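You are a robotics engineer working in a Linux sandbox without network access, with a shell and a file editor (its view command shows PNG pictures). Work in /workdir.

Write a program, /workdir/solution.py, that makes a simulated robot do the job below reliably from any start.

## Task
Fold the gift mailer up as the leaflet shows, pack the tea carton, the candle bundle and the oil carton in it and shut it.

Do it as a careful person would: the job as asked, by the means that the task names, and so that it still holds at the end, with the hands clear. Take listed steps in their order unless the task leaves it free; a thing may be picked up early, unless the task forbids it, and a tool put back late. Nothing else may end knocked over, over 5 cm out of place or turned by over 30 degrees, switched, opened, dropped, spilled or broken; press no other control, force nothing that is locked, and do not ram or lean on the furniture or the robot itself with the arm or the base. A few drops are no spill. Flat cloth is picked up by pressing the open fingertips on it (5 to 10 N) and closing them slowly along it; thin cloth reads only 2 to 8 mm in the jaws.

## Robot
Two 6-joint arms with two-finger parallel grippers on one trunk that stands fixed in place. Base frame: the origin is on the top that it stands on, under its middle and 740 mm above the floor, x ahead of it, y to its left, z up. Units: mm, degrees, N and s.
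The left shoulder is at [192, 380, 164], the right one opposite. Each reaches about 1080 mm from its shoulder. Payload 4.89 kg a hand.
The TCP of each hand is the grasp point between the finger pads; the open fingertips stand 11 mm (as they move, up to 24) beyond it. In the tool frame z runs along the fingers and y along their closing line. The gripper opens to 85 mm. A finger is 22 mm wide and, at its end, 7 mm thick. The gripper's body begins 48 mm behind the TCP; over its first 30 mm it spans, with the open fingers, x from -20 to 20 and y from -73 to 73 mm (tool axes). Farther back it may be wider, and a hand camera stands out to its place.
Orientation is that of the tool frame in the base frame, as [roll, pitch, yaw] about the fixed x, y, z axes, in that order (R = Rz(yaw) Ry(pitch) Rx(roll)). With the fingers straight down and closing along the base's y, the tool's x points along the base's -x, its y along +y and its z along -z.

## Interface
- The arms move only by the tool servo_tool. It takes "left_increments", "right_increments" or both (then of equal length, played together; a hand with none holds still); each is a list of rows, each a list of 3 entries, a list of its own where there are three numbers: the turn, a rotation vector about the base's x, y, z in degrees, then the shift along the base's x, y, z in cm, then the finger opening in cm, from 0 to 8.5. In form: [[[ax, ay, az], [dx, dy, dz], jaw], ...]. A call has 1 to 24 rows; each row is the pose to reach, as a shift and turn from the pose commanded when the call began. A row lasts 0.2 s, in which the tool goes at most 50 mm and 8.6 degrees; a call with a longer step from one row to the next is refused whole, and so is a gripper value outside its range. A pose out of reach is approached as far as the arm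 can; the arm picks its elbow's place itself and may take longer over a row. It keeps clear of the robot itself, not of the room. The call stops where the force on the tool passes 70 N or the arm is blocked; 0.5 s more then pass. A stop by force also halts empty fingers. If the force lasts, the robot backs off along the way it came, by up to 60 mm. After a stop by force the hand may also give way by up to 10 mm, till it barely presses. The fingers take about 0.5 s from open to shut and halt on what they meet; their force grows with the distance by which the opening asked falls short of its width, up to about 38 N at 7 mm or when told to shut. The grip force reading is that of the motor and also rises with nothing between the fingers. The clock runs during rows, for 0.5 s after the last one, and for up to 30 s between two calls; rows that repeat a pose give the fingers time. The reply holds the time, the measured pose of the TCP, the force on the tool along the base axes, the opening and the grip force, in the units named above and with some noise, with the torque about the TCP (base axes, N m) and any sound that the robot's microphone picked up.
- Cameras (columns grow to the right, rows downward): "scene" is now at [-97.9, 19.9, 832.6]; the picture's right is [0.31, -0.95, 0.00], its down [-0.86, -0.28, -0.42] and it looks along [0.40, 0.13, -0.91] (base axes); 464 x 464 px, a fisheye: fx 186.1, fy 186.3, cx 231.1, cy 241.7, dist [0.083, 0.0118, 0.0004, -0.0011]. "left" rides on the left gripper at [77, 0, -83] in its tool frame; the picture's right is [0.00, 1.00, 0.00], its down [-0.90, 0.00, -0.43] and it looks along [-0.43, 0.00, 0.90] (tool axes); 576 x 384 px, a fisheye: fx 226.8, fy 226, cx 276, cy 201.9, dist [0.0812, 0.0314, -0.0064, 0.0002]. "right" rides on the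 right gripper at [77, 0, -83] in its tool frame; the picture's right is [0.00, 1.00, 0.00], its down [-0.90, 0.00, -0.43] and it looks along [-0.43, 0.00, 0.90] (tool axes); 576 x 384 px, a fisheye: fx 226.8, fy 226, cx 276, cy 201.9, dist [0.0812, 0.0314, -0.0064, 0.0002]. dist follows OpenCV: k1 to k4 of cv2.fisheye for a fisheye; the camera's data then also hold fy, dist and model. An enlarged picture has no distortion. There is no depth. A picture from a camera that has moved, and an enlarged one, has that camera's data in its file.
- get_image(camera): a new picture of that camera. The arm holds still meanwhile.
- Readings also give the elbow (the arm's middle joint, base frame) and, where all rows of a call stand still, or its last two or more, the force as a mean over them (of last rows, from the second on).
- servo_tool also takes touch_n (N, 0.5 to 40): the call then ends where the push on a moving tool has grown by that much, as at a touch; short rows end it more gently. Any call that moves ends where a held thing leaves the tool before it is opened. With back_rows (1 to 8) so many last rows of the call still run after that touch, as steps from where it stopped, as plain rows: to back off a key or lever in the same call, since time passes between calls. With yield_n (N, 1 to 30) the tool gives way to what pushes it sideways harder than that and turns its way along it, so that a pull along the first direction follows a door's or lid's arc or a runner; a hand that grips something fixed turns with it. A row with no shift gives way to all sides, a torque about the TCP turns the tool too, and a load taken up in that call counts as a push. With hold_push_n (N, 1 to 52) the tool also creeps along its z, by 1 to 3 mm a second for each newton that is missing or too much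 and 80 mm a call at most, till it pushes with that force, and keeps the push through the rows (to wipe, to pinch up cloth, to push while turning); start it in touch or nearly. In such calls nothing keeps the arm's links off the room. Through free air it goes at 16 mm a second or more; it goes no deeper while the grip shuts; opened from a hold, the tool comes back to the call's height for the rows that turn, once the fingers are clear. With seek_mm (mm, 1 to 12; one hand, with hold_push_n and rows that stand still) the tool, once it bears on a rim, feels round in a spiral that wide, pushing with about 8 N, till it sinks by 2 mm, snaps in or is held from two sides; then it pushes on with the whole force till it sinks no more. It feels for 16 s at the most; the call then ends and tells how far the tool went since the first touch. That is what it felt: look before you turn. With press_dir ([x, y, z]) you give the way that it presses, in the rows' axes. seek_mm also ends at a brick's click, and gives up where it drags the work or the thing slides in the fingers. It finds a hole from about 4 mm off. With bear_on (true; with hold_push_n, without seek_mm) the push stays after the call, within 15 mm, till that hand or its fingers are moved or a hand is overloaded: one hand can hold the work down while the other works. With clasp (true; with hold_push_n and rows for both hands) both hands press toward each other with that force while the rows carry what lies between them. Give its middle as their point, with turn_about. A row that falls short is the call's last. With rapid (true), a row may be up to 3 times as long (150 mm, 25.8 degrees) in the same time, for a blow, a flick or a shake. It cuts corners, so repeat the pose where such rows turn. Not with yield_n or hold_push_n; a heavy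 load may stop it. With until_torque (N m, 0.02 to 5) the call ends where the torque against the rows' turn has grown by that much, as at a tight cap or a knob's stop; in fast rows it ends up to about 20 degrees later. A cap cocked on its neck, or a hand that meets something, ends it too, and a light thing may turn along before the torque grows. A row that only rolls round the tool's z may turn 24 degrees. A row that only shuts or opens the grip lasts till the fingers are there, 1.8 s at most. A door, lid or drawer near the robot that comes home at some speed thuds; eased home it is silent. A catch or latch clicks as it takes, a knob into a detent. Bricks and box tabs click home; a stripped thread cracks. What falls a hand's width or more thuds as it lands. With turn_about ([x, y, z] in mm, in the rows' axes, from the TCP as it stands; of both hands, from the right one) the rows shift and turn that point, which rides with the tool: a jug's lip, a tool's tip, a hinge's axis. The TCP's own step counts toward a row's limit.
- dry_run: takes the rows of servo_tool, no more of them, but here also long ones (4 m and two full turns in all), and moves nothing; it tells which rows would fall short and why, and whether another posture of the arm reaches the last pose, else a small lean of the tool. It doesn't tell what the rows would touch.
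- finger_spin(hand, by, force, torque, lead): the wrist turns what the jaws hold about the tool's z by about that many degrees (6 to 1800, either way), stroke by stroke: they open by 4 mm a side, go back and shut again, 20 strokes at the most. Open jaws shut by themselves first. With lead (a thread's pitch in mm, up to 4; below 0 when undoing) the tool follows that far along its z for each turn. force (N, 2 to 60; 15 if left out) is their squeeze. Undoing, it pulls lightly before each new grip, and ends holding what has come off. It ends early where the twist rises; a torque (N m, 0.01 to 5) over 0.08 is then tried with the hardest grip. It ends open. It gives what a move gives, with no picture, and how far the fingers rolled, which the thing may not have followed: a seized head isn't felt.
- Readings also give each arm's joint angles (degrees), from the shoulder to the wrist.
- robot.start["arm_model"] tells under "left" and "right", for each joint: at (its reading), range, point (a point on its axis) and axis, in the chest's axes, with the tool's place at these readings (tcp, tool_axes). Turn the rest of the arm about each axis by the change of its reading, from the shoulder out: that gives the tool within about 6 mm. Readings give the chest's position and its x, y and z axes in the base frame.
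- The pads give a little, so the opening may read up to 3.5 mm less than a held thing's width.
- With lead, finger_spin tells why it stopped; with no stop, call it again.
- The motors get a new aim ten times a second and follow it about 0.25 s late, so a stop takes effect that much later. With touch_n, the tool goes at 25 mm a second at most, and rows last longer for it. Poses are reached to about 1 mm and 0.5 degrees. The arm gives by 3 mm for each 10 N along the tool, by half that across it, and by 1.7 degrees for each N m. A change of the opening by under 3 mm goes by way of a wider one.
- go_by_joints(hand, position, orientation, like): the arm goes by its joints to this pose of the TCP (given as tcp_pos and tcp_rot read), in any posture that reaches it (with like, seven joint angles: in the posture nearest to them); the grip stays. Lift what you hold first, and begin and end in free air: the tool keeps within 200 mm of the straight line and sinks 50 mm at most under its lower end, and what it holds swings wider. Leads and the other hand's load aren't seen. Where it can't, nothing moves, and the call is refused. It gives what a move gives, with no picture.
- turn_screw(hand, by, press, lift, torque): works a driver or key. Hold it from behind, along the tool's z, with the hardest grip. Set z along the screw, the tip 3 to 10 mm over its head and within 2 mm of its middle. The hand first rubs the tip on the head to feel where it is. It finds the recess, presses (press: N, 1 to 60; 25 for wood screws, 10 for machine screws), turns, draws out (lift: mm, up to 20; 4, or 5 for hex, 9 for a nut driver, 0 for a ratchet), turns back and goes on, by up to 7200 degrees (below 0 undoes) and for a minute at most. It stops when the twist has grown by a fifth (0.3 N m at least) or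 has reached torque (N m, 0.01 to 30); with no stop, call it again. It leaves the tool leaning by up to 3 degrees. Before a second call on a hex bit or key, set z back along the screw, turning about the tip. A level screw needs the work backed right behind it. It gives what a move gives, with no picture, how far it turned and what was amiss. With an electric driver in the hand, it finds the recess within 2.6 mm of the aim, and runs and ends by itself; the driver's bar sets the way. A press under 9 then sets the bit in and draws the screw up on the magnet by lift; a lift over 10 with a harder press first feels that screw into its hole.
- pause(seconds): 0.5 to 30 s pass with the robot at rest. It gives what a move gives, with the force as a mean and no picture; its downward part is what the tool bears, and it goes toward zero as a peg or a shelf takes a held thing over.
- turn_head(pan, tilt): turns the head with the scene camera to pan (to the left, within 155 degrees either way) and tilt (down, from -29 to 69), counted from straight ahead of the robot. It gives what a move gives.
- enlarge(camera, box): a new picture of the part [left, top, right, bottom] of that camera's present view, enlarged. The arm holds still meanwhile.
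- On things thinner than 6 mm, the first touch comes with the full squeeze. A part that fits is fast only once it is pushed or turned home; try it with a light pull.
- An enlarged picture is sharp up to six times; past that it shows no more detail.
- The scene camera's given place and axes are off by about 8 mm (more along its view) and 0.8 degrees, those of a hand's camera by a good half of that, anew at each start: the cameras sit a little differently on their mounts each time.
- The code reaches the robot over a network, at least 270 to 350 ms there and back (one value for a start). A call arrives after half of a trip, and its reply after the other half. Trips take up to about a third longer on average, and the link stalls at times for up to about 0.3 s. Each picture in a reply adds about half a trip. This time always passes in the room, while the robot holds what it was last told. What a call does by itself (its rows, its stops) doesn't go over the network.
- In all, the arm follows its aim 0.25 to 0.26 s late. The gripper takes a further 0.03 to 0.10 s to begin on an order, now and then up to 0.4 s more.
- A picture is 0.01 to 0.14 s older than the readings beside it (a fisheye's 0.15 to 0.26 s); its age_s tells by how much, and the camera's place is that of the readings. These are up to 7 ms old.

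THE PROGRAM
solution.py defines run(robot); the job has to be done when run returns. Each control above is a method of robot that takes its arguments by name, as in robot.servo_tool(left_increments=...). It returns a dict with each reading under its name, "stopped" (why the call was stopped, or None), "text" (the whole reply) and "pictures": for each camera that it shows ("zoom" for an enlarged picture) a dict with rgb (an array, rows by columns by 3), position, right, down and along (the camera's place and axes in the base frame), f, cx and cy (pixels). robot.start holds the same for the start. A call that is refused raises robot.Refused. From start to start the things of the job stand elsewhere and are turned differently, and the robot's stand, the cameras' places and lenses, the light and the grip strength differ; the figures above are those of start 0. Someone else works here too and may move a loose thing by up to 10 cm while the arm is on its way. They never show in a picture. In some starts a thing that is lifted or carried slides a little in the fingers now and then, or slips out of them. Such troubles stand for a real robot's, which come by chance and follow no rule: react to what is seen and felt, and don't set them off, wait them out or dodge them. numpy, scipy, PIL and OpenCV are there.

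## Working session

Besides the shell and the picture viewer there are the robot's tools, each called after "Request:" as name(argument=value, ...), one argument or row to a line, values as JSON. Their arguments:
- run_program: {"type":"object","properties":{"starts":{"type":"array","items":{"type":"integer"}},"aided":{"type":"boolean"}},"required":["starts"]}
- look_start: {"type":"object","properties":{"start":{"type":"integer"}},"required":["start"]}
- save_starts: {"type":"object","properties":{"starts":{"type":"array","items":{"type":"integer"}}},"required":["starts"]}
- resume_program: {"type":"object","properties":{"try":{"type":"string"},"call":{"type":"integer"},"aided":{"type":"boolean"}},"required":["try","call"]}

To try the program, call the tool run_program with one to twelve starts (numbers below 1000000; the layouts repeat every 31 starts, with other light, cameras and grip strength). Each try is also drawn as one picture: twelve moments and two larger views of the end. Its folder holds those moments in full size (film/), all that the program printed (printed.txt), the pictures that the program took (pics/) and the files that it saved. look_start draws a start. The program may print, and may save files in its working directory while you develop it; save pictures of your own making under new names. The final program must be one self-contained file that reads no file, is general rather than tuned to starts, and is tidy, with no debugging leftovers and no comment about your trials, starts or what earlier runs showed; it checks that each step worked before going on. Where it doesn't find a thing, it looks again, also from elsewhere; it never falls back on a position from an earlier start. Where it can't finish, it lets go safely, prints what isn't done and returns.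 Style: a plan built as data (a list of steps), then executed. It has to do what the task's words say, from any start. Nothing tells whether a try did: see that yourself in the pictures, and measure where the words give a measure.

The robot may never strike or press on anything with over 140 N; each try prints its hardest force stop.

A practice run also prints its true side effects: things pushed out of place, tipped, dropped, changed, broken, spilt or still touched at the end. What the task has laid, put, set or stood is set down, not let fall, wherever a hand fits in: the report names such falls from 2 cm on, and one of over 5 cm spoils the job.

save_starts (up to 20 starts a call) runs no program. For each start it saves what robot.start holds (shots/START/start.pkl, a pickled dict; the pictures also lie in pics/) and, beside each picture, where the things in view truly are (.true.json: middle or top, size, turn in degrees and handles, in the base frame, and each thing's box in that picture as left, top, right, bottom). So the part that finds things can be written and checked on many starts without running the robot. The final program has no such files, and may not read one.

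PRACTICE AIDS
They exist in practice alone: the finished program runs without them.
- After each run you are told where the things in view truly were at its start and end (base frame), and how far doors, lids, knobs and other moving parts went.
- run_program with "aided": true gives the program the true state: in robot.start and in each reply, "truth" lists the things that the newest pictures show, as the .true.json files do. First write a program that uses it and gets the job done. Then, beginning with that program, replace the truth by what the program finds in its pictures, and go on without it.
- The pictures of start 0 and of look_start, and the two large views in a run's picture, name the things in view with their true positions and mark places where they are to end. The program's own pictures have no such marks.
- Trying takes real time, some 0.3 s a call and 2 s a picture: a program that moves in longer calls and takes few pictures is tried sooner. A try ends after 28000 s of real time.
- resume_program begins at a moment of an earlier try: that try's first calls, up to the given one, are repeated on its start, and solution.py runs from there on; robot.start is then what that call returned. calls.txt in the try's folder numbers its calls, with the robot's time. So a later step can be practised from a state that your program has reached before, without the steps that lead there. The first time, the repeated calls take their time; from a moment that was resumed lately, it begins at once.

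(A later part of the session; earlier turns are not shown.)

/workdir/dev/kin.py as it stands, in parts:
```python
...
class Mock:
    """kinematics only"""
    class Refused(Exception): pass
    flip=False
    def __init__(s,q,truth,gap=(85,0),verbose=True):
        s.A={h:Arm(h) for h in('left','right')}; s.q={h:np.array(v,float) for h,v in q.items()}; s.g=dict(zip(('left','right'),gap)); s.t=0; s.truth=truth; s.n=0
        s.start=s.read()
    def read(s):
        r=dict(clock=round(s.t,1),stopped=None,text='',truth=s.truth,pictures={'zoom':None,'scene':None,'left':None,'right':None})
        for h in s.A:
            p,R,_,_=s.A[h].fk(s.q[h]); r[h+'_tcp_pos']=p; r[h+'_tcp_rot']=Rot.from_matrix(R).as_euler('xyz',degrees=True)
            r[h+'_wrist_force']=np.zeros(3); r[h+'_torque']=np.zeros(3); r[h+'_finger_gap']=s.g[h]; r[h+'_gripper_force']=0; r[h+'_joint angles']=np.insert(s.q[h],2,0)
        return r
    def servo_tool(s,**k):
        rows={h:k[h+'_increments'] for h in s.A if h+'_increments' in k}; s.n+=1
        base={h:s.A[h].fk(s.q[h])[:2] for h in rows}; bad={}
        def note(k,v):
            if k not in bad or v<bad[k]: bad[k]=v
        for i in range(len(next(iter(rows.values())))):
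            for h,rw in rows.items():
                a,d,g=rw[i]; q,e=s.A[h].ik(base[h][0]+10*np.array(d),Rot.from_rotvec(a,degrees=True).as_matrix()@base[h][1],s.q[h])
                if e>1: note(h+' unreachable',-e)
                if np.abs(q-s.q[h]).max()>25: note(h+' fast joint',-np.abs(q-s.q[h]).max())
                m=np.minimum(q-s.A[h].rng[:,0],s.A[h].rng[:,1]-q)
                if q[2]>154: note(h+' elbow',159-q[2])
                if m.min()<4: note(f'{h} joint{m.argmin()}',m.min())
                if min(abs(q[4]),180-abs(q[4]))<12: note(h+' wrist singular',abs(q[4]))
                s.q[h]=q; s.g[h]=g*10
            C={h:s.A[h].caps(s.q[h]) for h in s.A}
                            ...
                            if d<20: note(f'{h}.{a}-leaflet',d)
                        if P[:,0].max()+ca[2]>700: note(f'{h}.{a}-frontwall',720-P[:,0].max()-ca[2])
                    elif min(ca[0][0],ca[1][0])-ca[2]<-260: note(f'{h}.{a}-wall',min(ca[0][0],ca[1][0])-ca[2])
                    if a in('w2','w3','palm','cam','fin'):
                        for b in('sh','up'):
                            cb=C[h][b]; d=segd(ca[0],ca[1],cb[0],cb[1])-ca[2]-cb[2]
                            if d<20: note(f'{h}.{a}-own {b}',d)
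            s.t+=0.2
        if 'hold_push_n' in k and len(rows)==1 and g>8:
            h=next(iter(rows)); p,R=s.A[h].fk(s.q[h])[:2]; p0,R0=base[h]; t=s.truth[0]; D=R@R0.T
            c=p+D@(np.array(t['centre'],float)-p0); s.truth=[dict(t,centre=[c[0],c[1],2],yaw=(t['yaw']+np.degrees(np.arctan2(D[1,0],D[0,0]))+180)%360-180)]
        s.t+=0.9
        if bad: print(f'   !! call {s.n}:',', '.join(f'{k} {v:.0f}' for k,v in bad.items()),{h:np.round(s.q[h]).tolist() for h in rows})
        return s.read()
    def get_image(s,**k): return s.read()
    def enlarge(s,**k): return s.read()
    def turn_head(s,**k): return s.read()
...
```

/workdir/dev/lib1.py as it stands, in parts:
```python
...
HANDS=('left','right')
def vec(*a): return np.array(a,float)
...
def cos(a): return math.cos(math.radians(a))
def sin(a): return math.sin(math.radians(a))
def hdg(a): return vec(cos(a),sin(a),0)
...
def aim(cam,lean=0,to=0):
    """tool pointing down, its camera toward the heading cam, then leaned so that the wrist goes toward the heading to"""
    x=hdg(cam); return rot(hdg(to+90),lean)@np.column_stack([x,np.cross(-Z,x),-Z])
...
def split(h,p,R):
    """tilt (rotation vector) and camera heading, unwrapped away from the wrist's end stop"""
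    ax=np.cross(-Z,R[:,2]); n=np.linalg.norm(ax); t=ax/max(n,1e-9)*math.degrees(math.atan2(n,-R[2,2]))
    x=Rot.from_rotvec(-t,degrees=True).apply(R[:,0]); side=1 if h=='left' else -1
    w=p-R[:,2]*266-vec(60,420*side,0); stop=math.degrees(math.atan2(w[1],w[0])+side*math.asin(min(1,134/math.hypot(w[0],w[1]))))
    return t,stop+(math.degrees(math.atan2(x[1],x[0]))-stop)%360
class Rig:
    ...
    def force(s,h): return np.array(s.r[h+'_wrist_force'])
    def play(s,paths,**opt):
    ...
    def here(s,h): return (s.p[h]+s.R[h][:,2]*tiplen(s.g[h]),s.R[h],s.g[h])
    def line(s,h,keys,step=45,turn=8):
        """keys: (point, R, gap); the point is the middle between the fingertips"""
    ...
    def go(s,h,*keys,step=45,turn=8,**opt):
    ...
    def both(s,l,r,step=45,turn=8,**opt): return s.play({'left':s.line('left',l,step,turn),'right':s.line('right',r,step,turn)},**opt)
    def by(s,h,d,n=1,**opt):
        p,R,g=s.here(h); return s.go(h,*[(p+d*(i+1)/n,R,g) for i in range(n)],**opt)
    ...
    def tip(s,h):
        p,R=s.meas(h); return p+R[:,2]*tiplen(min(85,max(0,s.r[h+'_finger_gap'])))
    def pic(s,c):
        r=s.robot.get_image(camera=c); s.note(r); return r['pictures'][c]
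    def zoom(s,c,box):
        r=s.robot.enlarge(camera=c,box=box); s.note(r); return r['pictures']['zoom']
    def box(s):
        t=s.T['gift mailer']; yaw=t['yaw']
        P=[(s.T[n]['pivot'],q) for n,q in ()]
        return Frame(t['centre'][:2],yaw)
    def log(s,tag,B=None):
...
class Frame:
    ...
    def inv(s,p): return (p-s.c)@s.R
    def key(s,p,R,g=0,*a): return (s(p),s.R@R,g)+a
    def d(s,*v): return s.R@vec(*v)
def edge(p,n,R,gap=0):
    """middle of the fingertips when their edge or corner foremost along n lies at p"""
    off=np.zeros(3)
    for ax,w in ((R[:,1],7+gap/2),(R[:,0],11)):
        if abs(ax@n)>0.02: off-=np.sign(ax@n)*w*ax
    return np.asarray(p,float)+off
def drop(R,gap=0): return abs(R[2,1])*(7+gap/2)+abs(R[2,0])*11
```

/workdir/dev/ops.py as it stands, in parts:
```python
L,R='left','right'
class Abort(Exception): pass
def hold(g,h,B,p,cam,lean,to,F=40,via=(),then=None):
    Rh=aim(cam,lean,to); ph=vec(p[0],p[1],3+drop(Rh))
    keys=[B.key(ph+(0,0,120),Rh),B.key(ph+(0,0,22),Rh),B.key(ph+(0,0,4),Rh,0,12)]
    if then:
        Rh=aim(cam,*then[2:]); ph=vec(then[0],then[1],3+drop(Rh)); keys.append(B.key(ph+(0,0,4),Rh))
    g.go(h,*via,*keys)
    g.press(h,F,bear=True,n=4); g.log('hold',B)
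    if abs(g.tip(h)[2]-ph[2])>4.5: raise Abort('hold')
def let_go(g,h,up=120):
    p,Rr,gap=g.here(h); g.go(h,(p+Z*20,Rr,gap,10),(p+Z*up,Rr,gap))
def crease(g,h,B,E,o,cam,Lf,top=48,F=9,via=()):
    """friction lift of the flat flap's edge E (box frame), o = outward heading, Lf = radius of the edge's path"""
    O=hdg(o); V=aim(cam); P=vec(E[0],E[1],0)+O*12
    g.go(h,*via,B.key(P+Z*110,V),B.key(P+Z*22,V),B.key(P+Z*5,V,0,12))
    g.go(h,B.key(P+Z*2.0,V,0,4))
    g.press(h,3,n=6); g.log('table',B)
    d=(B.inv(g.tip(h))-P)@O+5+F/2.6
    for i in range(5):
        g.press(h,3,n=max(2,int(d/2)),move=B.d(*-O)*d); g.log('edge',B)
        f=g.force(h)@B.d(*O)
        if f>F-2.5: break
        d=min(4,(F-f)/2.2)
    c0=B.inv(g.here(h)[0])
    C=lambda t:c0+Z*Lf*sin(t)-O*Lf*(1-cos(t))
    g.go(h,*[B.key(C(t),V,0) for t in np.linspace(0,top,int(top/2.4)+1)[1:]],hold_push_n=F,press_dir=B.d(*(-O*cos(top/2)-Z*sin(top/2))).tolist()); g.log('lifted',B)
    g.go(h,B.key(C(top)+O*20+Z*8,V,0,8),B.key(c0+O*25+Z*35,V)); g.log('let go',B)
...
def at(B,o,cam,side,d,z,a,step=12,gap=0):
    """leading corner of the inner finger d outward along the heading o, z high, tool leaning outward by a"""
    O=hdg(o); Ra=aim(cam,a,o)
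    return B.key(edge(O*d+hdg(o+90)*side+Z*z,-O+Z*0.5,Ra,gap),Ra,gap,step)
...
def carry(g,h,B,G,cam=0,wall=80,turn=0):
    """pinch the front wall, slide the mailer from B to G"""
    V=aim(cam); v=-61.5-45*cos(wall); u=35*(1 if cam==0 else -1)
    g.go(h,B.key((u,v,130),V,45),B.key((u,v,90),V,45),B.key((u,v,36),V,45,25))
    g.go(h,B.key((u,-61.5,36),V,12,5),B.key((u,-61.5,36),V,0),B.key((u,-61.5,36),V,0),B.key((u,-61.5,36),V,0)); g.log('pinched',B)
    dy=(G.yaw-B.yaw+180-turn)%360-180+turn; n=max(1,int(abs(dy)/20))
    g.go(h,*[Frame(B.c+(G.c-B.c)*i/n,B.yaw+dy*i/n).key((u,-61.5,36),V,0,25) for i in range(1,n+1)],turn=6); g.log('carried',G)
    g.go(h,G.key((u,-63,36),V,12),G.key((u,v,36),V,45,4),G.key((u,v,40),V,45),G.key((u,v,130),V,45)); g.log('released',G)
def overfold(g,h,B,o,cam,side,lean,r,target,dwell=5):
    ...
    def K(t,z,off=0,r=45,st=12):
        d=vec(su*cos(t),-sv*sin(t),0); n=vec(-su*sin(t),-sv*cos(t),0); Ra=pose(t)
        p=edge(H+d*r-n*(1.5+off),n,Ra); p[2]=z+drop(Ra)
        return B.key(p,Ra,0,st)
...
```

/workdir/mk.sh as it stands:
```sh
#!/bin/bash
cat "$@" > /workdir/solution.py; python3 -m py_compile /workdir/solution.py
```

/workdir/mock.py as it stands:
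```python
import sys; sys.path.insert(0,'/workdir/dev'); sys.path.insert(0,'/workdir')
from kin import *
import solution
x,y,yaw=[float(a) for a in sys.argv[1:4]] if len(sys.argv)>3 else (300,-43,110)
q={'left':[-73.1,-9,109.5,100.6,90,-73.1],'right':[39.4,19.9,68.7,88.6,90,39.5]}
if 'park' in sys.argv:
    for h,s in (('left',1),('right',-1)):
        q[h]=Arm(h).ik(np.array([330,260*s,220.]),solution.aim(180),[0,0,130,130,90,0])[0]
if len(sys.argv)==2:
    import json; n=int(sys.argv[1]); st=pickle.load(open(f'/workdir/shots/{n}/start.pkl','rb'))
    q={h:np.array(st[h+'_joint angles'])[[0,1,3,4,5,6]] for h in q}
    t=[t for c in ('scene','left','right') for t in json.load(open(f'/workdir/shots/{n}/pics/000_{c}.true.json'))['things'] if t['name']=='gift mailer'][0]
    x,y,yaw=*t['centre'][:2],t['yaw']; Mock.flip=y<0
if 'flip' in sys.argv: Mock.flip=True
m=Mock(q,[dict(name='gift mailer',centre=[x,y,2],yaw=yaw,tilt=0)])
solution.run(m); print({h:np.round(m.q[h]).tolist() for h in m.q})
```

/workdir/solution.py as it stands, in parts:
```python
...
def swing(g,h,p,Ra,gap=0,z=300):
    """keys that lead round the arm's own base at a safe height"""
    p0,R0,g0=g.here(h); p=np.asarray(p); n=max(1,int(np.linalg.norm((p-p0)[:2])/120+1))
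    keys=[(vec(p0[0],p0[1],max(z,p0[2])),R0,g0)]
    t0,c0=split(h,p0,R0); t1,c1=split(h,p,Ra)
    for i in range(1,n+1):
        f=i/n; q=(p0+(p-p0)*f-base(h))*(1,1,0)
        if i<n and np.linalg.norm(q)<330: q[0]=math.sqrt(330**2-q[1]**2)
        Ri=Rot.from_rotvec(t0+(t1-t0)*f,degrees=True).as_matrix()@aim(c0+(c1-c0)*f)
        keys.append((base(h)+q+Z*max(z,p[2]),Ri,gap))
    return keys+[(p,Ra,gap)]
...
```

```bash
cd /workdir; cat > dev/startops.py <<'EOF'
SIDE={L:1,R:-1}
def base(h): return vec(60,420*SIDE[h],0)
def other(h): return R if h==L else L
def wrap(a): return (a+180)%360-180
def heading(d): return math.degrees(math.atan2(d[1],d[0]))
def park_key(h): return (vec(300,700*SIDE[h],330),aim(180),0)
def swing(g,h,p,Ra,gap=0,z=300):
    """keys that lead round the arm's own base at a safe height"""
    p0,R0,g0=g.here(h); p=np.asarray(p); n=max(1,int(np.linalg.norm((p-p0)[:2])/120+1))
    keys=[(vec(p0[0],p0[1],max(z,p0[2])),R0,g0)]
    t0,c0=split(h,p0,R0); t1,c1=split(h,p,Ra)
    for i in range(1,n+1):
        f=i/n; q=(p0+(p-p0)*f-base(h))*(1,1,0)
        if i<n and np.linalg.norm(q)<330: q[0]=math.sqrt(330**2-q[1]**2)
        Ri=Rot.from_rotvec(t0+(t1-t0)*f,degrees=True).as_matrix()@aim(c0+(c1-c0)*f)
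        keys.append((base(h)+q+Z*max(z,p[2]),Ri,gap))
    return keys+[(p,Ra,gap)]
def park(g,*hands,z=300):
    todo={h:g.line(h,swing(g,h,*park_key(h),z=z)) for h in hands if np.linalg.norm(g.here(h)[0]-park_key(h)[0])>30}
    if todo: g.play(todo)
def between(B,G,f): return Frame(B.c+(G.c-B.c)*f,B.yaw+wrap(G.yaw-B.yaw)*f)
def settle(g,h,z):
    """bring the fingertips to the height z by the reading"""
    g.by(h,Z*(z-g.tip(h)[2]),2)
def crease(g,h,B,E,o,cam,Lf,top=48,F=9,via=()):
    """friction lift of the flat flap's edge E (box frame), o = outward heading, Lf = radius of the edge's path"""
    O=hdg(o); V=aim(cam); P=vec(E[0],E[1],0)+O*20; out=B.d(*O)
    g.go(h,*via,B.key(P+Z*110,V),B.key(P+Z*22,V),B.key(P+Z*5,V,0,12),B.key(P+Z*2.0,V,0,4))
    settle(g,h,1.0); g.log('low',B)
    why=g.by(h,-out*26,22,touch_n=3); g.log('touch',B)
    if not why: raise Abort('no edge')
    f=g.force(h)@out; found=(B.inv(g.tip(h))-P)@O+20-7+f/2.6; print('edge off',round(found,1))
    p=g.here(h)[0]+out*(f/2.6+1.5); low=p*(1,1,0)-Z*0.6
    g.go(h,(p,B.R@V,0),(low,B.R@V,0),(low,B.R@V,0),(low-out*(1.5+F/2.6),B.R@V,0,2)); g.log('edge',B)
    c0=B.inv(g.here(h)[0])
    C=lambda t:c0+Z*Lf*sin(t)-O*Lf*(1-cos(t))
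    g.go(h,*[B.key(C(t),V,0) for t in np.linspace(0,top,int(top/2.4)+1)[1:]],hold_push_n=F,press_dir=B.d(*(-O*cos(top/2)-Z*sin(top/2))).tolist()); g.log('lifted',B)
    g.go(h,B.key(C(top)+O*20+Z*8,V,0,8),B.key(c0+O*25+Z*35,V)); g.log('let go',B)

# poses are rows (x, y, yaw); points of the blank are complex numbers u + iv
def world(S,q): return (S[...,0]+1j*S[...,1])[...,None]+np.exp(1j*np.radians(S[...,2]))[...,None]*np.asarray(q)
def room(h,w,near=255,far=760):
    """mm to spare with the wrist over the points w"""
    b=60+420j*SIDE[h]; d=abs(w-b); f=np.clip(((0-b)*np.conj(w-b)).real/d**2,0,1)
    return np.minimum.reduce([d-near,far-d,abs(w-np.conj(b))-290,abs(b+(w-b)*f)-140,w.real+120]).min(-1)
def front_room(S,c,avoid):
    h=other(c); su=SIDE[c]
    m=[room(c,world(S,[25*su-140j,25*su-70j,25*su-290j]),250,770),room(L,world(S,[-60-61j]),240),S[...,0]-190,420-S[...,0]]
    w=world(S,[-35*su+35j])[...,0]; b=60+420j*SIDE[h]; d=abs(w-b); out=-1j*np.exp(1j*np.radians(S[...,2]))
    m+=[d-250,900-d,abs(w-np.conj(b))-135,abs(w)-190,200*(0.45-(out*np.conj(b-w)).real/d)]
    m.append(200*((out*np.conj(world(S,[-128j])[...,0]-np.conj(b))).real/abs(w-np.conj(b))-0.3) if c==L else 200*(out.real+0.6))
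    m.append(clear(world(S,[-150j,-220j]),avoid)-50)
    return np.minimum.reduce(m)
def clear(w,avoid):
    m=np.full(w.shape[:-1],500.)
    for x0,x1,y0,y1 in avoid:
        dx=np.maximum(x0-w.real,w.real-x1); dy=np.maximum(y0-w.imag,w.imag-y1)
        m=np.minimum(m,np.where((dx>0)&(dy>0),np.hypot(dx,dy),np.maximum(dx,dy)).min(-1))
    return m
HALF=[152-127j,242-56j,242+56j,147+200j,82+311j]
CORNERS=np.array(HALF+[-np.conj(q) for q in HALF]+[-128j,311j])
EDGES=[(40-128j,90),(110-127j,90),(205-56j,90),(205+56j,270),(152-90j,180),(238+0j,180),(152+90j,180),(146+200j,180),(82+285j,180),(117+229j,245),(20+311j,270),(60+311j,270)]
EDGES+=[(-np.conj(q),180-a) for q,a in EDGES]
CENTRE,SPREAD=61j,155
def pushed(S,q,a,s):
    """poses after the edge point q has been pushed s mm along the heading a"""
    n=np.exp(1j*np.radians(a)); k=(np.conj(q-CENTRE)*n).imag/SPREAD**2; pole=CENTRE+1j*n/k
    turn=np.sign(k)*np.asarray(s)/abs(q-pole); c=world(S,pole*(1-np.exp(1j*turn)))
    return np.stack([c.real,c.imag,S[...,2:]+np.degrees(turn)],-1)
def plan_push(B,avoid):
    S=np.array([[B.c[0],B.c[1],B.yaw]]); first=np.zeros((1,3),int); steps=np.arange(0,321,40.)
    spare=np.array([99.]); least=min(15,clear(world(S,CORNERS),avoid)[0]-3)
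    for depth in range(4):
        new=[]
        for k,(q,a) in enumerate(EDGES):
            P=pushed(S,q,a,steps); w=world(P,[q-10*np.exp(1j*np.radians(a))])
            free=np.minimum(np.minimum(clear(world(P,CORNERS),avoid)-least,clear(w,avoid)-60)*3,np.minimum(P[...,0]-10,400-P[...,0]))
            m=np.array([np.minimum.accumulate(np.minimum(room(h,w),free),1) for h in HANDS])
            i,j=np.nonzero(m.max(0)>0); i,j=i[j>0],j[j>0]
            new.append((P[i,j],first[i] if depth else np.c_[np.full(len(j),k),j,m.argmax(0)[i,j]],np.minimum(spare[i],m.max(0)[i,j])))
        S,first,spare=[np.concatenate(x) for x in zip(*new)]
        if not len(S): break
        score=np.maximum(front_room(S,L,avoid),front_room(S,R,avoid))
        if score.max()>(10 if depth==0 else 20) or depth==3:
            n=(np.minimum(score,40)+np.minimum(spare,40)*0.2).argmax(); k,j,h=first[n]
            print('plan depth',depth+1,S[n].round(),score[n].round(),spare[n].round())
            return HANDS[h],*EDGES[k],steps[j]
        cell=np.round(S/(25,25,12)); o=np.argsort(-score-spare*0.3); o=o[np.sort(np.unique(cell[o],axis=0,return_index=True)[1])][:1200]
        S,first,spare=S[o],first[o],spare[o]
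    raise Abort('no push')
def push(g,B,h,q,a,s):
    P=[Frame(x[:2],x[2]) for x in pushed(np.array([B.c[0],B.c[1],B.yaw]),q,a,np.linspace(0,s,int(s/20)+1))]
    E=vec(q.real,q.imag,0); n=hdg(a); print('push',h,q,a,s,'to',P[-1].c.round(),round(P[-1].yaw))
    def ease(cam):
        c=[split(h,F(E),F.R@aim(cam))[1]-split(h,F(E),aim(heading(F(E)-base(h))+180+15*SIDE[h]))[1] for F in P]
        return min(60,180-np.abs(c).max())+min(60,min(np.linalg.norm(F(E+hdg(cam)*80)) for F in P)-120)
    V=aim(max((a+90,a-90),key=ease))
    park(g,other(h))
    g.go(h,*swing(g,h,B(E-n*22+Z*110),B.R@V,0,200),B.key(E-n*22+Z*22,V),B.key(E-n*22+Z*5,V,0,12),B.key(E-n*22+Z*2,V,0,4))
    settle(g,h,0.8); z=0.6; g.log('low',B)
    g.go(h,*[F.key(E-n*7+Z*z,V,0,11) for F in P]); g.log('pushed',P[-1])
    g.go(h,P[-1].key(E-n*15+Z*5,V),P[-1].key(E-n*15+Z*200,V))
    return h
def raise_front(g,B,c):
    h=other(c); su=SIDE[c]; p=vec(-35*su,35,0); d=base(h)-B(p); far=np.linalg.norm(d)
    if far>600: to=heading(d)-15*SIDE[h]-B.yaw; cam=to+180; lean=np.clip((far-700)/4.5,12,42)
    else: to=cam=90+wrap(heading(-d)-B.yaw-90)*0.35; lean=24
    ccam=0 if c==L else 180; o=-90; u=25*su
    g.play({h:g.line(h,swing(g,h,B(p+Z*200),B.R@aim(cam,lean,to))),c:g.line(c,swing(g,c,B(u,-190,200),B.R@aim(ccam)))})
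    hold(g,h,B,p,cam,lean,to)
    crease(g,c,B,(u,-128),o,ccam,67,top=56)
    P=lambda t,r,a:at(B,o,ccam,u,61.5+r*cos(t),1.5+r*sin(t),a)
    g.go(c,at(B,o,ccam,u,140,30,40),at(B,o,ccam,u,135,13,40),at(B,o,ccam,u,116,13,40)); g.log('under',B)
    g.go(c,P(35,54,40),P(55,53,40),P(75,52,35),P(90,50,25)); g.log('up',B)
    overfold(g,c,B,o,ccam,u,12,48,152)
    g.by(c,B.d(0,-25,110),3); g.log('off',B)
    let_go(g,h,200)
def carry(g,h,B,*way,u=-60,cam=180,wall=88):
    """pinch the front wall, slide the mailer from B by the frames way"""
    V=aim(cam); K=lambda F,z,gap,st=45:F.key((u,-62,z),V,gap,st)
    g.go(h,*swing(g,h,*K(B,130,45)[:2],45,200),K(B,90,45),K(B,36,45,25),K(B,36,12),K(B,36,0),K(B,36,0),K(B,36,0)); g.log('pinched',B)
    keys=[]
    for G in way:
        n=int(abs(wrap(G.yaw-B.yaw))/15)+1; keys+=[K(between(B,G,i/n),36,0,22) for i in range(1,n+1)]; B=G
    g.keep=True; g.go(h,*keys,turn=5); g.keep=False; g.log('carried',B)
    g.go(h,K(B,36,12),K(B,36,45),K(B,40,45),K(B,160,45)); g.log('released',B)
def raise_back(g,B):
    g.both(swing(g,L,B(35,300,200),B.R@aim(180)),swing(g,R,B(-35,-28,200),B.R@aim(-90,18,180),z=200))
    hold(g,R,B,(-35,-28),-90,18,180,then=(-35,-37,22,-135))
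    k=np.clip((380-B.c[0])/90,0,1); o=90; cam=180; u=35*k
    crease(g,L,B,(u,311),o,cam,62,top=66)
    def Q(d,z,a,skew,st=20):
        Ra=aim(cam-skew*k,a,o-skew*k); return B.key(edge(vec(u,d,z),-Y+Z*0.5,Ra),Ra,0,st)
    P=lambda t,r,a=42,st=25:Q(61.5+r*cos(t),1.5+r*sin(t),a,25*np.clip((100-t)/60,0,1),st)
    g.go(L,Q(325,40,40,25),Q(318,12,40,25,15),Q(290,12,40,25,12)); g.log('under',B)
    g.go(L,*[P(t,228+t*0.08) for t in range(10,101,10)]); g.log('arc',B)
    g.go(L,*[P(t,237,42,40) for t in (90,75,60,45)],P(38,280,45,40),Q(280,20,50,25,40),*[Q(d,z,50,sk,st) for d,z,sk,st in ((170,20,25,40),(135,26,25,15),(110,38,20,15),(85,50,10,15),(63,54,0,15))]); g.log('in',B)
    overfold(g,L,B,o,cam,-u,48,53,161)
    g.go(L,Q(120,35,50,15),Q(200,35,50,25,30),Q(290,120,30,25,45),B.key((u,300,300),aim(180))); g.log('off',B)
    let_go(g,R,200)
EOF
cat > dev/e4.py <<'EOF'
def run(robot):
    g=Rig(robot)
    try: job(g)
    except Abort as e: print('ABORT',e)
def job(g):
    park(g,L,R,z=380)
    g.note(g.robot.turn_head(pan=0,tilt=65)); g.pic('scene'); B=g.box(); flip=B.c[1]<0
    avoid=[(400,800,-450,130),(200,450,-750,-380),(-900,-200,-900,900)] if flip else [(-900,-110,-900,900),(-20,420,590,900)]
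    for i in range(6):
        S=np.array([B.c[0],B.c[1],B.yaw]); m={c:front_room(S,c,avoid) for c in HANDS}; c=max(m,key=m.get); print(S,{k:int(v) for k,v in m.items()})
        if m[c]>0: break
        h=push(g,B,*plan_push(B,avoid)); park(g,h); g.pic('scene'); B=g.box()
    raise_front(g,B,c)
    park(g,R); g.pic('scene'); B=g.box()
    if flip: carry(g,L,B,Frame((max(B.c[0],330),320),B.yaw/2),Frame((385,320),0),u=60)
    else: carry(g,L,B,Frame((max(B.c[0],290),B.c[1]-50),B.yaw),Frame((300,100),B.yaw*0.8),Frame((290,0),0))
    g.pic('scene'); B=g.box()
    raise_back(g,B)
    park(g,L); g.pic('scene'); B=g.box()
    if flip: carry(g,R,B,Frame((330,320),-30),Frame((255,250),-70),Frame((255,150),-90),Frame((255,20),-90),u=0)
    else: carry(g,R,B,Frame((315,0),-90),u=0)
    park(g,R)
    g.zoom('scene',[160,150,300,290]); g.log('end',B)
EOF
python3 - <<'EOF'
import re
s=open('/workdir/mock.py').read()
s=s.replace("solution.run(m)","""
def wrap_op(name,after):
    f=getattr(solution,name,None)
    if not f: return
    def w(*a,**k):
        r=f(*a,**k); F=after(*a,**k); m.truth=[dict(m.truth[0],centre=[F.c[0],F.c[1],2],yaw=(F.yaw+180)%360-180)]; return r
    setattr(solution,name,w)
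def ap(g,B,h,q,a,s):
    x=solution.pushed(np.array([B.c[0],B.c[1],B.yaw]),q,a,[s])[0]; return solution.Frame(x[:2],x[2])
wrap_op('push',ap); wrap_op('carry',lambda g,h,B,*way,**k:way[-1])
solution.run(m)""")
open('/workdir/mock.py','w').write(s)
s=open('/workdir/dev/kin.py').read()
a=s.index("        if 'hold_push_n' in k and len(rows)==1"); b=s.index("        s.t+=0.9")
s=s[:a]+s[b:]
s=s.replace("        return s.read()\n    def get_image","        return dict(s.read(),stopped='touch' if 'touch_n' in k else None)\n    def get_image")
s=s.replace("            for h,rw in rows.items():\n                a,d,g=rw[i]","            if 'touch_n' in k and i>len(next(iter(rows.values())))*0.55: break\n            for h,rw in rows.items():\n                a,d,g=rw[i]")
open('/workdir/dev/kin.py','w').write(s)
EOF
./mk.sh dev/lib1.py dev/ops.py dev/startops.py dev/e4.py; time python3 mock.py 0 | cut -c1-200 | grep -v '^\[[0-9]*\] '; for s in 22 29; do python3 mock.py $s | cut -c1-200 | grep -v '^\[[0-9]*\] '; done
```

```text
[206. 221. 106.] {'left': 8, 'right': -49}
STOP touch
edge off -2.4
   !! call 13: L.sh-R.cam 37 {'left': [-5.0, 12.0, 129.0, 101.0, 83.0, -82.0]}
   !! call 14: L.sh-R.cam 39 {'left': [-2.0, -11.0, 141.0, 105.0, 84.0, -77.0]}
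   !! call 15: L.palm-R.cam -21, L.w2-R.cam 33 {'left': [5.0, -23.0, 154.0, 119.0, 86.0, -70.0]}
   !! call 16: L.w2-R.cam 39, L.palm-R.cam -20 {'left': [1.0, -20.0, 147.0, 115.0, 86.0, -73.0]}
   !! call 19: L.w1-R.cam 25, L.w2-R.cam 25 {'right': [-50.0, -26.0, 108.0, 81.0, 89.0, -35.0]}
   !! call 29: left elbow 4 {'left': [-10.0, -13.0, 155.0, 142.0, 90.0, -10.0]}
   !! call 30: left elbow 4 {'left': [-10.0, -13.0, 155.0, 143.0, 90.0, -10.0]}
   !! call 31: left elbow 4 {'left': [-7.0, -11.0, 155.0, 143.0, 90.0, -7.0]}
STOP touch
edge off -2.4
   !! call 32: left elbow 4 {'left': [-6.0, -11.0, 154.0, 144.0, 90.0, -6.0]}
   !! call 33: left elbow 5 {'left': [1.0, -19.0, 148.0, 129.0, 90.0, 1.0]}
   !! call 39: left elbow 4 {'left': [3.0, 7.0, 155.0, 166.0, 40.0, 5.0]}
   !! call 41: left elbow 4 {'left': [3.0, 5.0, 155.0, 163.0, 42.0, 5.0]}
{'left': [-71.0, -20.0, 105.0, 85.0, 90.0, -71.0], 'right': [-71.0, -20.0, 105.0, 85.0, 90.0, -71.0]}
[  36. -175.  -80.] {'left': -154, 'right': -154}
plan depth 4 [  72. -183.  -90.] -118.0 4.0
push left (-82+285j) 0 40.0 to [  37. -180.    0.] -87
[  36.62674947 -180.38225105  -86.71593236] {'left': -153, 'right': -153}
plan depth 4 [  72. -176.  -90.] -118.0 4.0
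push left (82+285j) 180 40.0 to [  36. -175.    0.] -80
   !! call 11: L.cam-R.sh 35 {'left': [58.0, 43.0, 78.0, 122.0, 90.0, 62.0]}
[  36. -175.  -80.] {'left': -154, 'right': -154}
plan depth 4 [  72. -183.  -90.] -118.0 4.0
push left (-82+285j) 0 40.0 to [  37. -180.    0.] -87
[  36.62674947 -180.38225105  -86.71593236] {'left': -153, 'right': -153}
plan depth 4 [  72. -176.  -90.] -118.0 4.0
push left (82+285j) 180 40.0 to [  36. -175.    0.] -80
   !! call 25: L.cam-R.sh 35 {'left': [58.0, 43.0, 78.0, 122.0, 90.0, 62.0]}
[  36. -175.  -80.] {'left': -154, 'right': -154}
plan depth 4 [  72. -183.  -90.] -118.0 4.0
push left (-82+285j) 0 40.0 to [  37. -180.    0.] -87
[  36.62674947 -180.38225105  -86.71593236] {'left': -153, 'right': -153}
plan depth 4 [  72. -176.  -90.] -118.0 4.0
push left (82+285j) 180 40.0 to [  36. -175.    0.] -80
   !! call 39: L.cam-R.sh 35 {'left': [58.0, 43.0, 78.0, 122.0, 90.0, 62.0]}
   !! call 46: left.palm-mast -42, left.w2-mast -69, left.w3-mast -54, left.fin-mast -36, left.cam-mast 4, left.w1-mast -64, L.fo-R.w1 16, L.fo-R.w2 16, L.w1-R.w1 17, L.w1-R.w2 17, left.fo-mast -6 {'l
   !! call 47: L.fo-R.w1 18, L.fo-R.w2 18, L.w1-R.w1 18, L.w1-R.w2 18 {'right': [54.0, -2.0, 141.0, 116.0, 83.0, -165.0]}
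   !! call 49: L.cam-R.up -21, left.fo-mast -1, L.cam-R.sh -28, L.fo-R.w1 -19, L.fo-R.w2 -19, L.w1-R.w1 -19, L.w1-R.w2 -19, L.w2-R.sh 19, L.w2-R.up 26, L.w3-R.sh 22, L.w3-R.up 29, L.palm-R.sh 38 {'lef
   !! call 50: L.fo-R.w1 -15, L.fo-R.w2 -17, L.w1-R.w1 -15, L.w1-R.w2 -17, L.w2-R.sh 19, L.w2-R.up 26, L.w3-R.sh 22, L.w3-R.up 29, L.cam-R.sh -6, L.cam-R.up 1, left.fo-mast 1 {'left': [93.0, 35.0, 93.
   !! call 51: L.fo-R.w1 -25, L.fo-R.w2 -29, L.w1-R.w1 -25, L.w1-R.w2 -29, L.w2-R.sh 15, L.w2-R.up 22, L.w3-R.sh 18, L.w3-R.up 25, L.cam-R.sh -10, L.cam-R.up -3, left.fo-mast 1 {'left': [91.0, 35.0, 9
STOP touch
edge off -2.4
   !! call 52: L.fo-R.w1 -26, L.fo-R.w2 -31, L.w1-R.w1 -26, L.w1-R.w2 -31, L.w2-R.sh 15, L.w2-R.up 22, L.w3-R.sh 18, L.w3-R.up 25, L.cam-R.sh -10, L.cam-R.up -3, left.fo-mast 8 {'left': [91.0, 35.0, 9
   !! call 53: L.fo-R.w1 -41, L.fo-R.w2 -41, L.w1-R.w1 -41, L.w1-R.w2 -41, L.w2-R.sh 15, L.w2-R.up 22, L.w3-R.sh 17, L.w3-R.up 24, L.cam-R.sh -38, L.cam-R.up -31, left.fo-mast 11, L.palm-R.sh 39, left
   !! call 54: L.fo-R.w1 -37, L.fo-R.w2 -37, L.w1-R.w1 -37, L.w1-R.w2 -37, L.w2-R.sh 25, L.w2-R.up 32, L.w3-R.sh 21, L.w3-R.up 28, L.palm-R.sh 38, L.cam-R.sh -40, L.cam-R.up -33, left.fo-mast -1 {'lef
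   !! call 55: L.fo-R.w1 10, L.fo-R.w2 10, L.w1-R.w1 10, L.w1-R.w2 10, L.w2-R.sh 31, L.w2-R.up 38, L.w3-R.sh 28, L.w3-R.up 35, L.cam-R.sh -13, L.cam-R.up -6, left.fo-mast -58 {'left': [104.0, 46.0, 78
   !! call 56: L.cam-R.sh -36, L.cam-R.up -29, left.fo-mast -67, L.w3-R.sh 18, L.palm-R.sh 39, L.w2-R.sh 21, L.w3-R.up 25, L.w2-R.up 28, L.fo-R.w1 8, L.fo-R.w2 8, L.w1-R.w1 8, L.w1-R.w2 8 {'left': [95
   !! call 57: L.fo-R.w1 -51, L.fo-R.w2 -55, L.w1-R.w1 -51, L.w1-R.w2 -55, L.w2-R.sh 21, L.w2-R.up 28, L.w3-R.sh 18, L.w3-R.up 25, L.cam-R.sh -35, L.cam-R.up -28, left.fo-mast 3, left joint5 2 {'left'
   !! call 58: left joint5 2, L.fo-R.w1 -51, L.fo-R.w2 -54, L.w1-R.w1 -51, L.w1-R.w2 -54, L.w2-R.sh 23, L.w2-R.up 29, L.w3-R.sh 19, L.w3-R.up 26, L.cam-R.sh -35, L.cam-R.up -28, left.fo-mast 15 {'left
   !! call 59: L.fo-R.w1 -6, L.fo-R.w2 -6, L.w1-R.w1 -6, L.w1-R.w2 -6, L.w2-R.sh 40, L.w2-R.up 38, L.w3-R.sh 28, L.w3-R.up 33, L.palm-R.sh 37, L.cam-R.sh -32, L.cam-R.up -28, left.fo-mast 11 {'left': 
   !! call 60: L.cam-R.sh 24, L.cam-R.up -6, L.fo-R.w1 -12, L.fo-R.w2 -12, L.w1-R.w1 -12, L.w1-R.w2 -12, L.fo-R.w3 31, L.w1-R.w3 34 {'right': [54.0, -19.0, 120.0, 77.0, 83.0, -165.0]}
   !! call 61: L.fo-R.w2 0, L.fo-R.w3 -1, L.w1-R.w2 7, L.w1-R.w3 6, L.cam-R.sh 22, L.cam-R.up -13, L.fo-R.palm 4, L.fo-R.fin 32, L.w1-R.palm 15, L.w1-R.fin 32, L.fin-R.sh 24, L.fin-R.up 31, L.palm-R.u
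   !! call 63: left.fo-mast 16, L.w2-R.up 32, L.w3-R.up 35 {'left': [85.0, 24.0, 79.0, 103.0, 90.0, -2.0]}
   !! call 64: L.w2-R.up 29, L.w3-R.up 32 {'left': [85.0, 33.0, 91.0, 124.0, 90.0, 5.0]}
   !! call 65: left.w1-mast 9, left.w2-mast 9, left.cam-mast 3 {'left': [25.0, -8.0, 144.0, 136.0, 90.0, -21.0]}
   !! call 70: L.sh-R.palm 34, L.sh-R.w2 25, L.sh-R.w3 37, L.up-R.w2 32 {'right': [59.0, 40.0, 92.0, 154.0, 95.0, -32.0]}
STOP touch
edge off -2.4
   !! call 90: L.sh-R.cam -11, L.up-R.cam -4, L.sh-R.w3 36, L.sh-R.w2 38, L.up-R.w2 36, L.up-R.w3 39 {'right': [59.0, 14.0, 120.0, 134.0, 90.0, 149.0]}
{'left': [-71.0, -20.0, 105.0, 85.0, 90.0, -71.0], 'right': [-71.0, -20.0, 105.0, 85.0, 90.0, -71.0]}
[ 198.  299. -175.] {'left': -147, 'right': -249}
plan depth 4 [ 251.  145. -247.] 47.0 1.0
push right (-20+311j) -90 40.0 to [192. 337.   0.] -173
[ 192.07824807  337.13657716 -173.16149894] {'left': -149, 'right': -285}
plan depth 3 [ 251.  145. -247.] 47.0 1.0
push left (82+285j) 180 160.0 to [212. 345.   0.] -146
   !! call 10: left.palm-mast 11 {'left': [60.0, 4.0, 140.0, 145.0, 90.0, -23.0]}
   !! call 11: left.palm-mast 11 {'left': [60.0, 5.0, 140.0, 145.0, 90.0, -23.0]}
   !! call 12: left.palm-mast 19 {'left': [39.0, 11.0, 133.0, 144.0, 90.0, -18.0]}
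[ 212.23620401  344.58138112 -146.2977695 ] {'left': -189, 'right': -249}
plan depth 2 [ 251.  145. -247.] 47.0 46.0
push left (-205-56j) 90 320.0 to [280. 247.   0.] -200
[279.51049655 246.53253155 160.21426413] {'left': -35, 'right': -221}
plan depth 1 [251. 145. 113.] 47.0 84.0
push left (-205-56j) 90 280.0 to [251. 145.   0.] 113
[251.12996126 145.49629777 113.41229355] {'left': 46, 'right': -36}
STOP touch
edge off -2.4
   !! call 40: L.palm-R.w2 22, L.palm-R.palm -11, L.palm-R.w3 8 {'left': [17.0, -8.0, 145.0, 128.0, 82.0, -50.0]}
   !! call 41: L.palm-R.w2 23, L.palm-R.w3 11, L.palm-R.palm -5 {'left': [12.0, -8.0, 139.0, 122.0, 83.0, -55.0]}
   !! call 54: left elbow 4 {'left': [-10.0, -13.0, 155.0, 142.0, 90.0, -10.0]}
   !! call 55: left elbow 4 {'left': [-10.0, -13.0, 155.0, 143.0, 90.0, -10.0]}
   !! call 56: left elbow 4 {'left': [-7.0, -11.0, 155.0, 143.0, 90.0, -7.0]}
STOP touch
edge off -2.4
   !! call 57: left elbow 4 {'left': [-6.0, -11.0, 154.0, 144.0, 90.0, -6.0]}
   !! call 58: left elbow 5 {'left': [1.0, -19.0, 148.0, 129.0, 90.0, 1.0]}
   !! call 64: left elbow 4 {'left': [3.0, 7.0, 155.0, 166.0, 40.0, 5.0]}
   !! call 66: left elbow 4 {'left': [3.0, 5.0, 155.0, 163.0, 42.0, 5.0]}
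{'left': [-71.0, -20.0, 105.0, 85.0, 90.0, -71.0], 'right': [-71.0, -20.0, 105.0, 85.0, 90.0, -71.0]}
real	0m2.910s
user	0m2.878s
sys	0m0.094s
```

```bash
cd /workdir; python3 - <<'EOF'
s=open('dev/startops.py').read()
a=s.index("def room("); b=s.index("def clear(")
s=s[:a]+'''def room(h,w,near=255,far=760):
    """mm to spare with the wrist over the points w"""
    b=60+420j*SIDE[h]; d=abs(w-b); f=np.clip(((0-b)*np.conj(w-b)).real/d**2,0,1)
    return np.minimum.reduce([d-near,far-d,abs(w-150+400j*SIDE[h])-220,abs(w)-140,abs(b+(w-b)*f)-75,w.real+120]).min(-1)
def front_room(S,c,avoid):
    h=other(c); su=SIDE[c]
    m=[room(c,world(S,[15*su-140j,45*su-70j,15*su-290j]),245,770),room(L,world(S,[-60-61j]),240),S[...,0]-190,420-S[...,0]]
    w=world(S,[-45*su+35j])[...,0]; b=60+420j*SIDE[h]; d=abs(w-b); out=-1j*np.exp(1j*np.radians(S[...,2]))
    m+=[d-250,900-d,abs(w-np.conj(b))-135,abs(w)-190,200*(0.45-(out*np.conj(b-w)).real/d)]
    m.append(200*((out*np.conj(world(S,[-128j])[...,0]-np.conj(b))).real/abs(w-np.conj(b))-0.3) if c==L else 200*(out.real+0.6))
    m.append(clear(world(S,[-150j,-220j]),avoid)-50)
    return np.minimum.reduce(m)
'''+s[b:]
s=s.replace("m=np.array([np.minimum.accumulate(np.minimum(room(h,w),free),1) for h in HANDS])",
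"""n=np.exp(1j*np.radians(P[...,2:]+a))
            near={h:np.where((n*np.conj(w-60-420j*SIDE[h])).real>0,165,265) for h in HANDS}
            m=np.array([np.minimum.accumulate(np.minimum(room(h,w,near[h]),free),1) for h in HANDS])""")
s=s.replace("if score.max()>(10 if depth==0 else 20) or depth==3:","if score.max()>(5 if depth==0 else 15) or depth==4:").replace("for depth in range(4):","for depth in range(5):")
a=s.index("    V=aim(max((a+90"); b=s.index("def raise_front")
s=s[:a]+'''    cam=max((a+90,a-90),key=ease)
    def K(F,back,z,st=45):
        d=F(E)-base(h); Ra=aim(cam,np.clip((280-np.linalg.norm(d))/4,0,30),heading(d)-F.yaw)
        p=edge(E-n*back,n,Ra); p[2]=z+drop(Ra)
        return F.key(p,Ra,0,st)
    park(g,other(h))
    g.go(h,*swing(g,h,*K(B,15,110)[:2],0,200),K(B,15,22),K(B,15,5,12),K(B,15,2,4))
    settle(g,h,K(B,15,0.8)[0][2]); g.log('low',B)
    g.go(h,*[K(F,0,0.6,11) for F in P]); g.log('pushed',P[-1])
    g.go(h,K(P[-1],8,5),K(P[-1],8,200))
    return h
'''+s[b:]
s=s.replace("p=vec(-35*su,35,0)","p=vec(-45*su,35,0)").replace("lean=np.clip((far-700)/4.5,12,42)","lean=np.clip((far-700)/4.5,26,42)").replace("o=-90; u=25*su","o=-90; u=15*su")
s=s.replace("""    P=lambda t,r,a:at(B,o,ccam,u,61.5+r*cos(t),1.5+r*sin(t),a)
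""","""    P=lambda t,r,a:at(B,o,ccam,u,61.5+r*cos(t),1.5+r*sin(t),a); u=45*su
""")
open('dev/startops.py','w').write(s)
s=open('dev/kin.py').read()
s=s.replace("        if bad: print(","        if Mock.quiet: bad={k:v for k,v in bad.items() if v<(2 if 'elbow' in k or 'joint' in k else Mock.quiet)}\n        if bad and Mock.quiet: print(f'   !! {s.n}:',', '.join(f'{k} {v:.0f}' for k,v in sorted(bad.items(),key=lambda x:x[1])[:3]))\n        elif bad: print(")
s=s.replace("    flip=False\n","    flip=False; quiet=float(__import__('os').environ.get('Q',0))\n")
open('dev/kin.py','w').write(s)
EOF
./mk.sh dev/lib1.py dev/ops.py dev/startops.py dev/e4.py
cat > mm.sh <<'EOF'
#!/bin/bash
for s in "$@"; do echo "== $s $(Q=${Q:-12} python3 mock.py $s 2>&1 | grep -v '^\[[0-9]*\] \|STOP touch\|edge off\|^{' | cut -c1-110 | head -${N:-12} | tr -s ' ' | tr '\n' ' ')"; done
EOF
chmod +x mm.sh; ./mm.sh 0 1 2 3 5 7 9 10 11 12 16 19 20 21 26 27 30; N=20 ./mm.sh 29 22 24 6
```

```text
== 0 [206. 221. 106.] {'left': -2, 'right': -56} plan depth 1 [214. 171. 93.] 24.0 9.0 push left (152-90j) 180 80.0 to [214. 171. 0.] 93 [214.27715568 170.80511911 92.72765861] {'left': 24, 'right': -13}  !! 20: L.palm-R.palm 4  !! 21: L.palm-R.palm 9 
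== 1 [315. 292. 89.] {'left': 91, 'right': -110} 
== 2 [248. 364. 109.] {'left': -5, 'right': -212} plan depth 5 [251. 368. 111.] -4.0 2.0 push left (-205-56j) 90 120.0 to [211. 337. 0.] 89 [210.99404051 336.64904167 88.94201261] {'left': -19, 'right': -127} ABORT no push 
== 3 [272. 383. 94.] {'left': 33, 'right': -181}  !! 5: L.sh-R.palm 5, L.up-R.palm 12  !! 15: L.sh-R.palm 11, L.sh-R.w2 12  !! 16: L.sh-R.palm 12  !! 18: L.sh-R.palm -10, L.up-R.palm -3 
== 5 [247. 394. 96.] {'left': 8, 'right': -186}  !! 5: L.sh-R.palm -25, L.up-R.palm -18, L.sh-R.w2 3  !! 6: L.sh-R.w2 3, L.sh-R.w3 6, L.sh-R.palm 9  !! 7: L.sh-R.w2 -1, L.sh-R.w3 2, L.sh-R.palm 6  !! 8: L.sh-R.w2 -1, L.sh-R.w3 2, L.sh-R.palm 6  !! 9: L.sh-R.w2 -3, L.sh-R.w3 -0, L.up-R.w2 4  !! 10: L.sh-R.w2 -3, L.sh-R.w3 -1, L.up-R.w2 4  !! 11: L.sh-R.w2 -7, L.sh-R.w3 -5, L.up-R.w2 -0  !! 12: L.sh-R.w2 -6, L.sh-R.w3 -4, L.up-R.w2 1  !! 13: L.sh-R.w2 1, L.sh-R.w3 4, L.sh-R.palm 7  !! 14: L.sh-R.w2 -7, L.sh-R.w3 -4, L.up-R.w2 0  !! 15: L.sh-R.w2 -20, L.sh-R.w3 -18, L.up-R.w2 -13 
== 7 [329. 342. 80.] {'left': 91, 'right': -118} 
== 9 [332. 233. 114.] {'left': 88, 'right': -161} 
== 10 [245. 303. 57.] {'left': 13, 'right': -60} 
== 11 [256. 377. 68.] {'left': 20, 'right': -69}  !! 5: L.sh-R.palm 6  !! 11: L.sh-R.w2 11  !! 15: L.sh-R.w2 -5, L.sh-R.w3 -1, L.up-R.w2 2  !! 16: L.sh-R.w2 -4, L.sh-R.w3 -0, L.up-R.w2 3  !! 17: L.sh-R.w2 10  !! 18: L.sh-R.palm -11, L.up-R.palm -4  !! 22: left.up-wall -261, left.el-wall -261 
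== 12 [326. 399. 77.] {'left': 85, 'right': -148} 
== 16 [251. 420. 160.] {'left': -86, 'right': -378} plan depth 2 [260. 235. 93.] 55.0 9.0 push left (-205-56j) 90 240.0 to [231. 332. 0.] 120 [231.29056059 331.54249511 119.88402522] {'left': -34, 'right': -212} plan depth 1 [260. 235. 93.] 55.0 17.0 push left (152-90j) 180 160.0 to [260. 235. 0.] 93 [260.18306766 234.69664543 93.33934245] {'left': 55, 'right': -49} 
== 19 [234. 363. 120.] {'left': -32, 'right': -242} plan depth 5 [276. 231. 112.] 46.0 9.0 push left (-40-128j) 90 40.0 to [204. 343. 0.] 117 [204.060331 342.74190296 116.56872046] {'left': -58, 'right': -200} plan depth 5 [292. 261. 139.] 11.0 8.0 push left (-205+56j) -90 80.0 to [220. 371. 0.] 131 [219.83280045 371.405837 130.79336329] {'left': -58, 'right': -274} plan depth 4 [276. 211. 111.] 55.0 9.0 push left (-205+56j) -90 40.0 to [225. 387. 0.] 138 [224.93933202 386.98000879 137.9056847 ] {'left': -59, 'right': -307} plan depth 3 [276. 211. 111.] 55.0 9.0 push left (82+285j) 180 240.0 to [254. 375. 0.] 178 
== 20 [348. 237. 106.] {'left': 72, 'right': -150} 
== 21 [288. 266. 63.] {'left': 48, 'right': -11} 
== 26 [266. 351. 59.] {'left': 23, 'right': -50} 
== 27 [200. 227. 113.] {'left': -20, 'right': -83} plan depth 3 [244. 171. 115.] 45.0 3.0 push left (-205+56j) -90 200.0 to [230. 302. 0.] 149 [229.86494323 301.96256698 148.56160706] {'left': -73, 'right': -247} plan depth 2 [244. 171. 115.] 45.0 3.0 push left (146+200j) 180 120.0 to [266. 288. 0.] 169  !! 9: left.el-wall -263, left.up-wall -263 [265.95831229 287.77815335 168.52951064] {'left': -60, 'right': -257} plan depth 1 [244. 171. 115.] 45.0 67.0 push left (-205-56j) 90 320.0 to [244. 171. 0.] 115 [243.84511181 170.94316842 115.04154427] {'left': 44, 'right': -63}  !! 34: L.palm-R.palm -0 
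== 30 [339. 263. 37.] {'left': -24, 'right': 61} 
== 29 [ 198. 299. -175.] {'left': -141, 'right': -247} plan depth 3 [ 325. 246. -225.] 47.0 45.0 push left (-205-56j) 90 120.0 to [216. 256. 0.] -195 [215.58596611 256.47647997 164.94201261] {'left': -89, 'right': -213} plan depth 2 [325. 246. 135.] 47.0 45.0 push left (152+90j) 180 160.0 to [354. 233. 0.] 175 [354.34292598 232.52308102 175.46928638] {'left': -77, 'right': -227} plan depth 1 [325. 246. 135.] 47.0 46.0 push left (-82+285j) 0 240.0 to [325. 246. 0.] 135 [325.38918297 245.82716046 135.17369223] {'left': 47, 'right': -215} 
== 22 [ 36. -175. -80.] {'left': -154, 'right': -154} plan depth 5 [175. -39. 49.] -15.0 6.0 push right (146+200j) 180 160.0 to [ 16. -128. 0.] -53 [ 15.6181029 -127.70088929 -53.37612856] {'left': -174, 'right': -174} plan depth 5 [290. 393. 66.] 41.0 3.0 push right (40-128j) 90 80.0 to [ 75. -87. 0.] -47 [ 75.34837195 -87.02280233 -46.51356949] {'left': -114, 'right': -114} plan depth 4 [290. 393. 66.] 41.0 3.0 push left (146+200j) 180 80.0 to [ 55. -70. 0.] -33 [ 55.44610405 -70.40693162 -33.20163377] {'left': -149, 'right': -134} plan depth 3 [290. 393. 66.] 41.0 3.0 push right (110-127j) 90 120.0 to [101. -15. 0.] -15 [101.20918245 -15.32737939 -15.03235744] {'left': -116, 'right': -107} plan depth 2 [290. 393. 66.] 41.0 3.0 push left (40-128j) 90 320.0 to [137. 269. 0.] 12 [136.6500591 268.95150663 12.41787884] {'left': -103, 'right': -94} plan depth 1 [290. 393. 66.] 41.0 3.0 push left (-152-90j) 0 320.0 to [290. 393. 0.] 66  !! 44: right fast joint -29, right joint2 0  !! 45: left elbow 1 
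== 24 [ 54. -183. -101.] {'left': -136, 'right': -136} ABORT no push 
== 6 [ 107. -189. -85.] {'left': -83, 'right': -83} plan depth 5 [ 85. -258. -90.] -105.0 4.0 push left (-152+90j) 0 40.0 to [ 109. -224. 0.] -88 [ 109.2649187 -224.17594945 -87.63181844] {'left': -80, 'right': -80} plan depth 5 [ 38. -314. -74.] -152.0 3.0 push left (-146+200j) 0 40.0 to [ 109. -237. 0.] -94 [ 109.04740476 -237.15931479 -94.2877863 ] {'left': -80, 'right': -80} ABORT no push 
```

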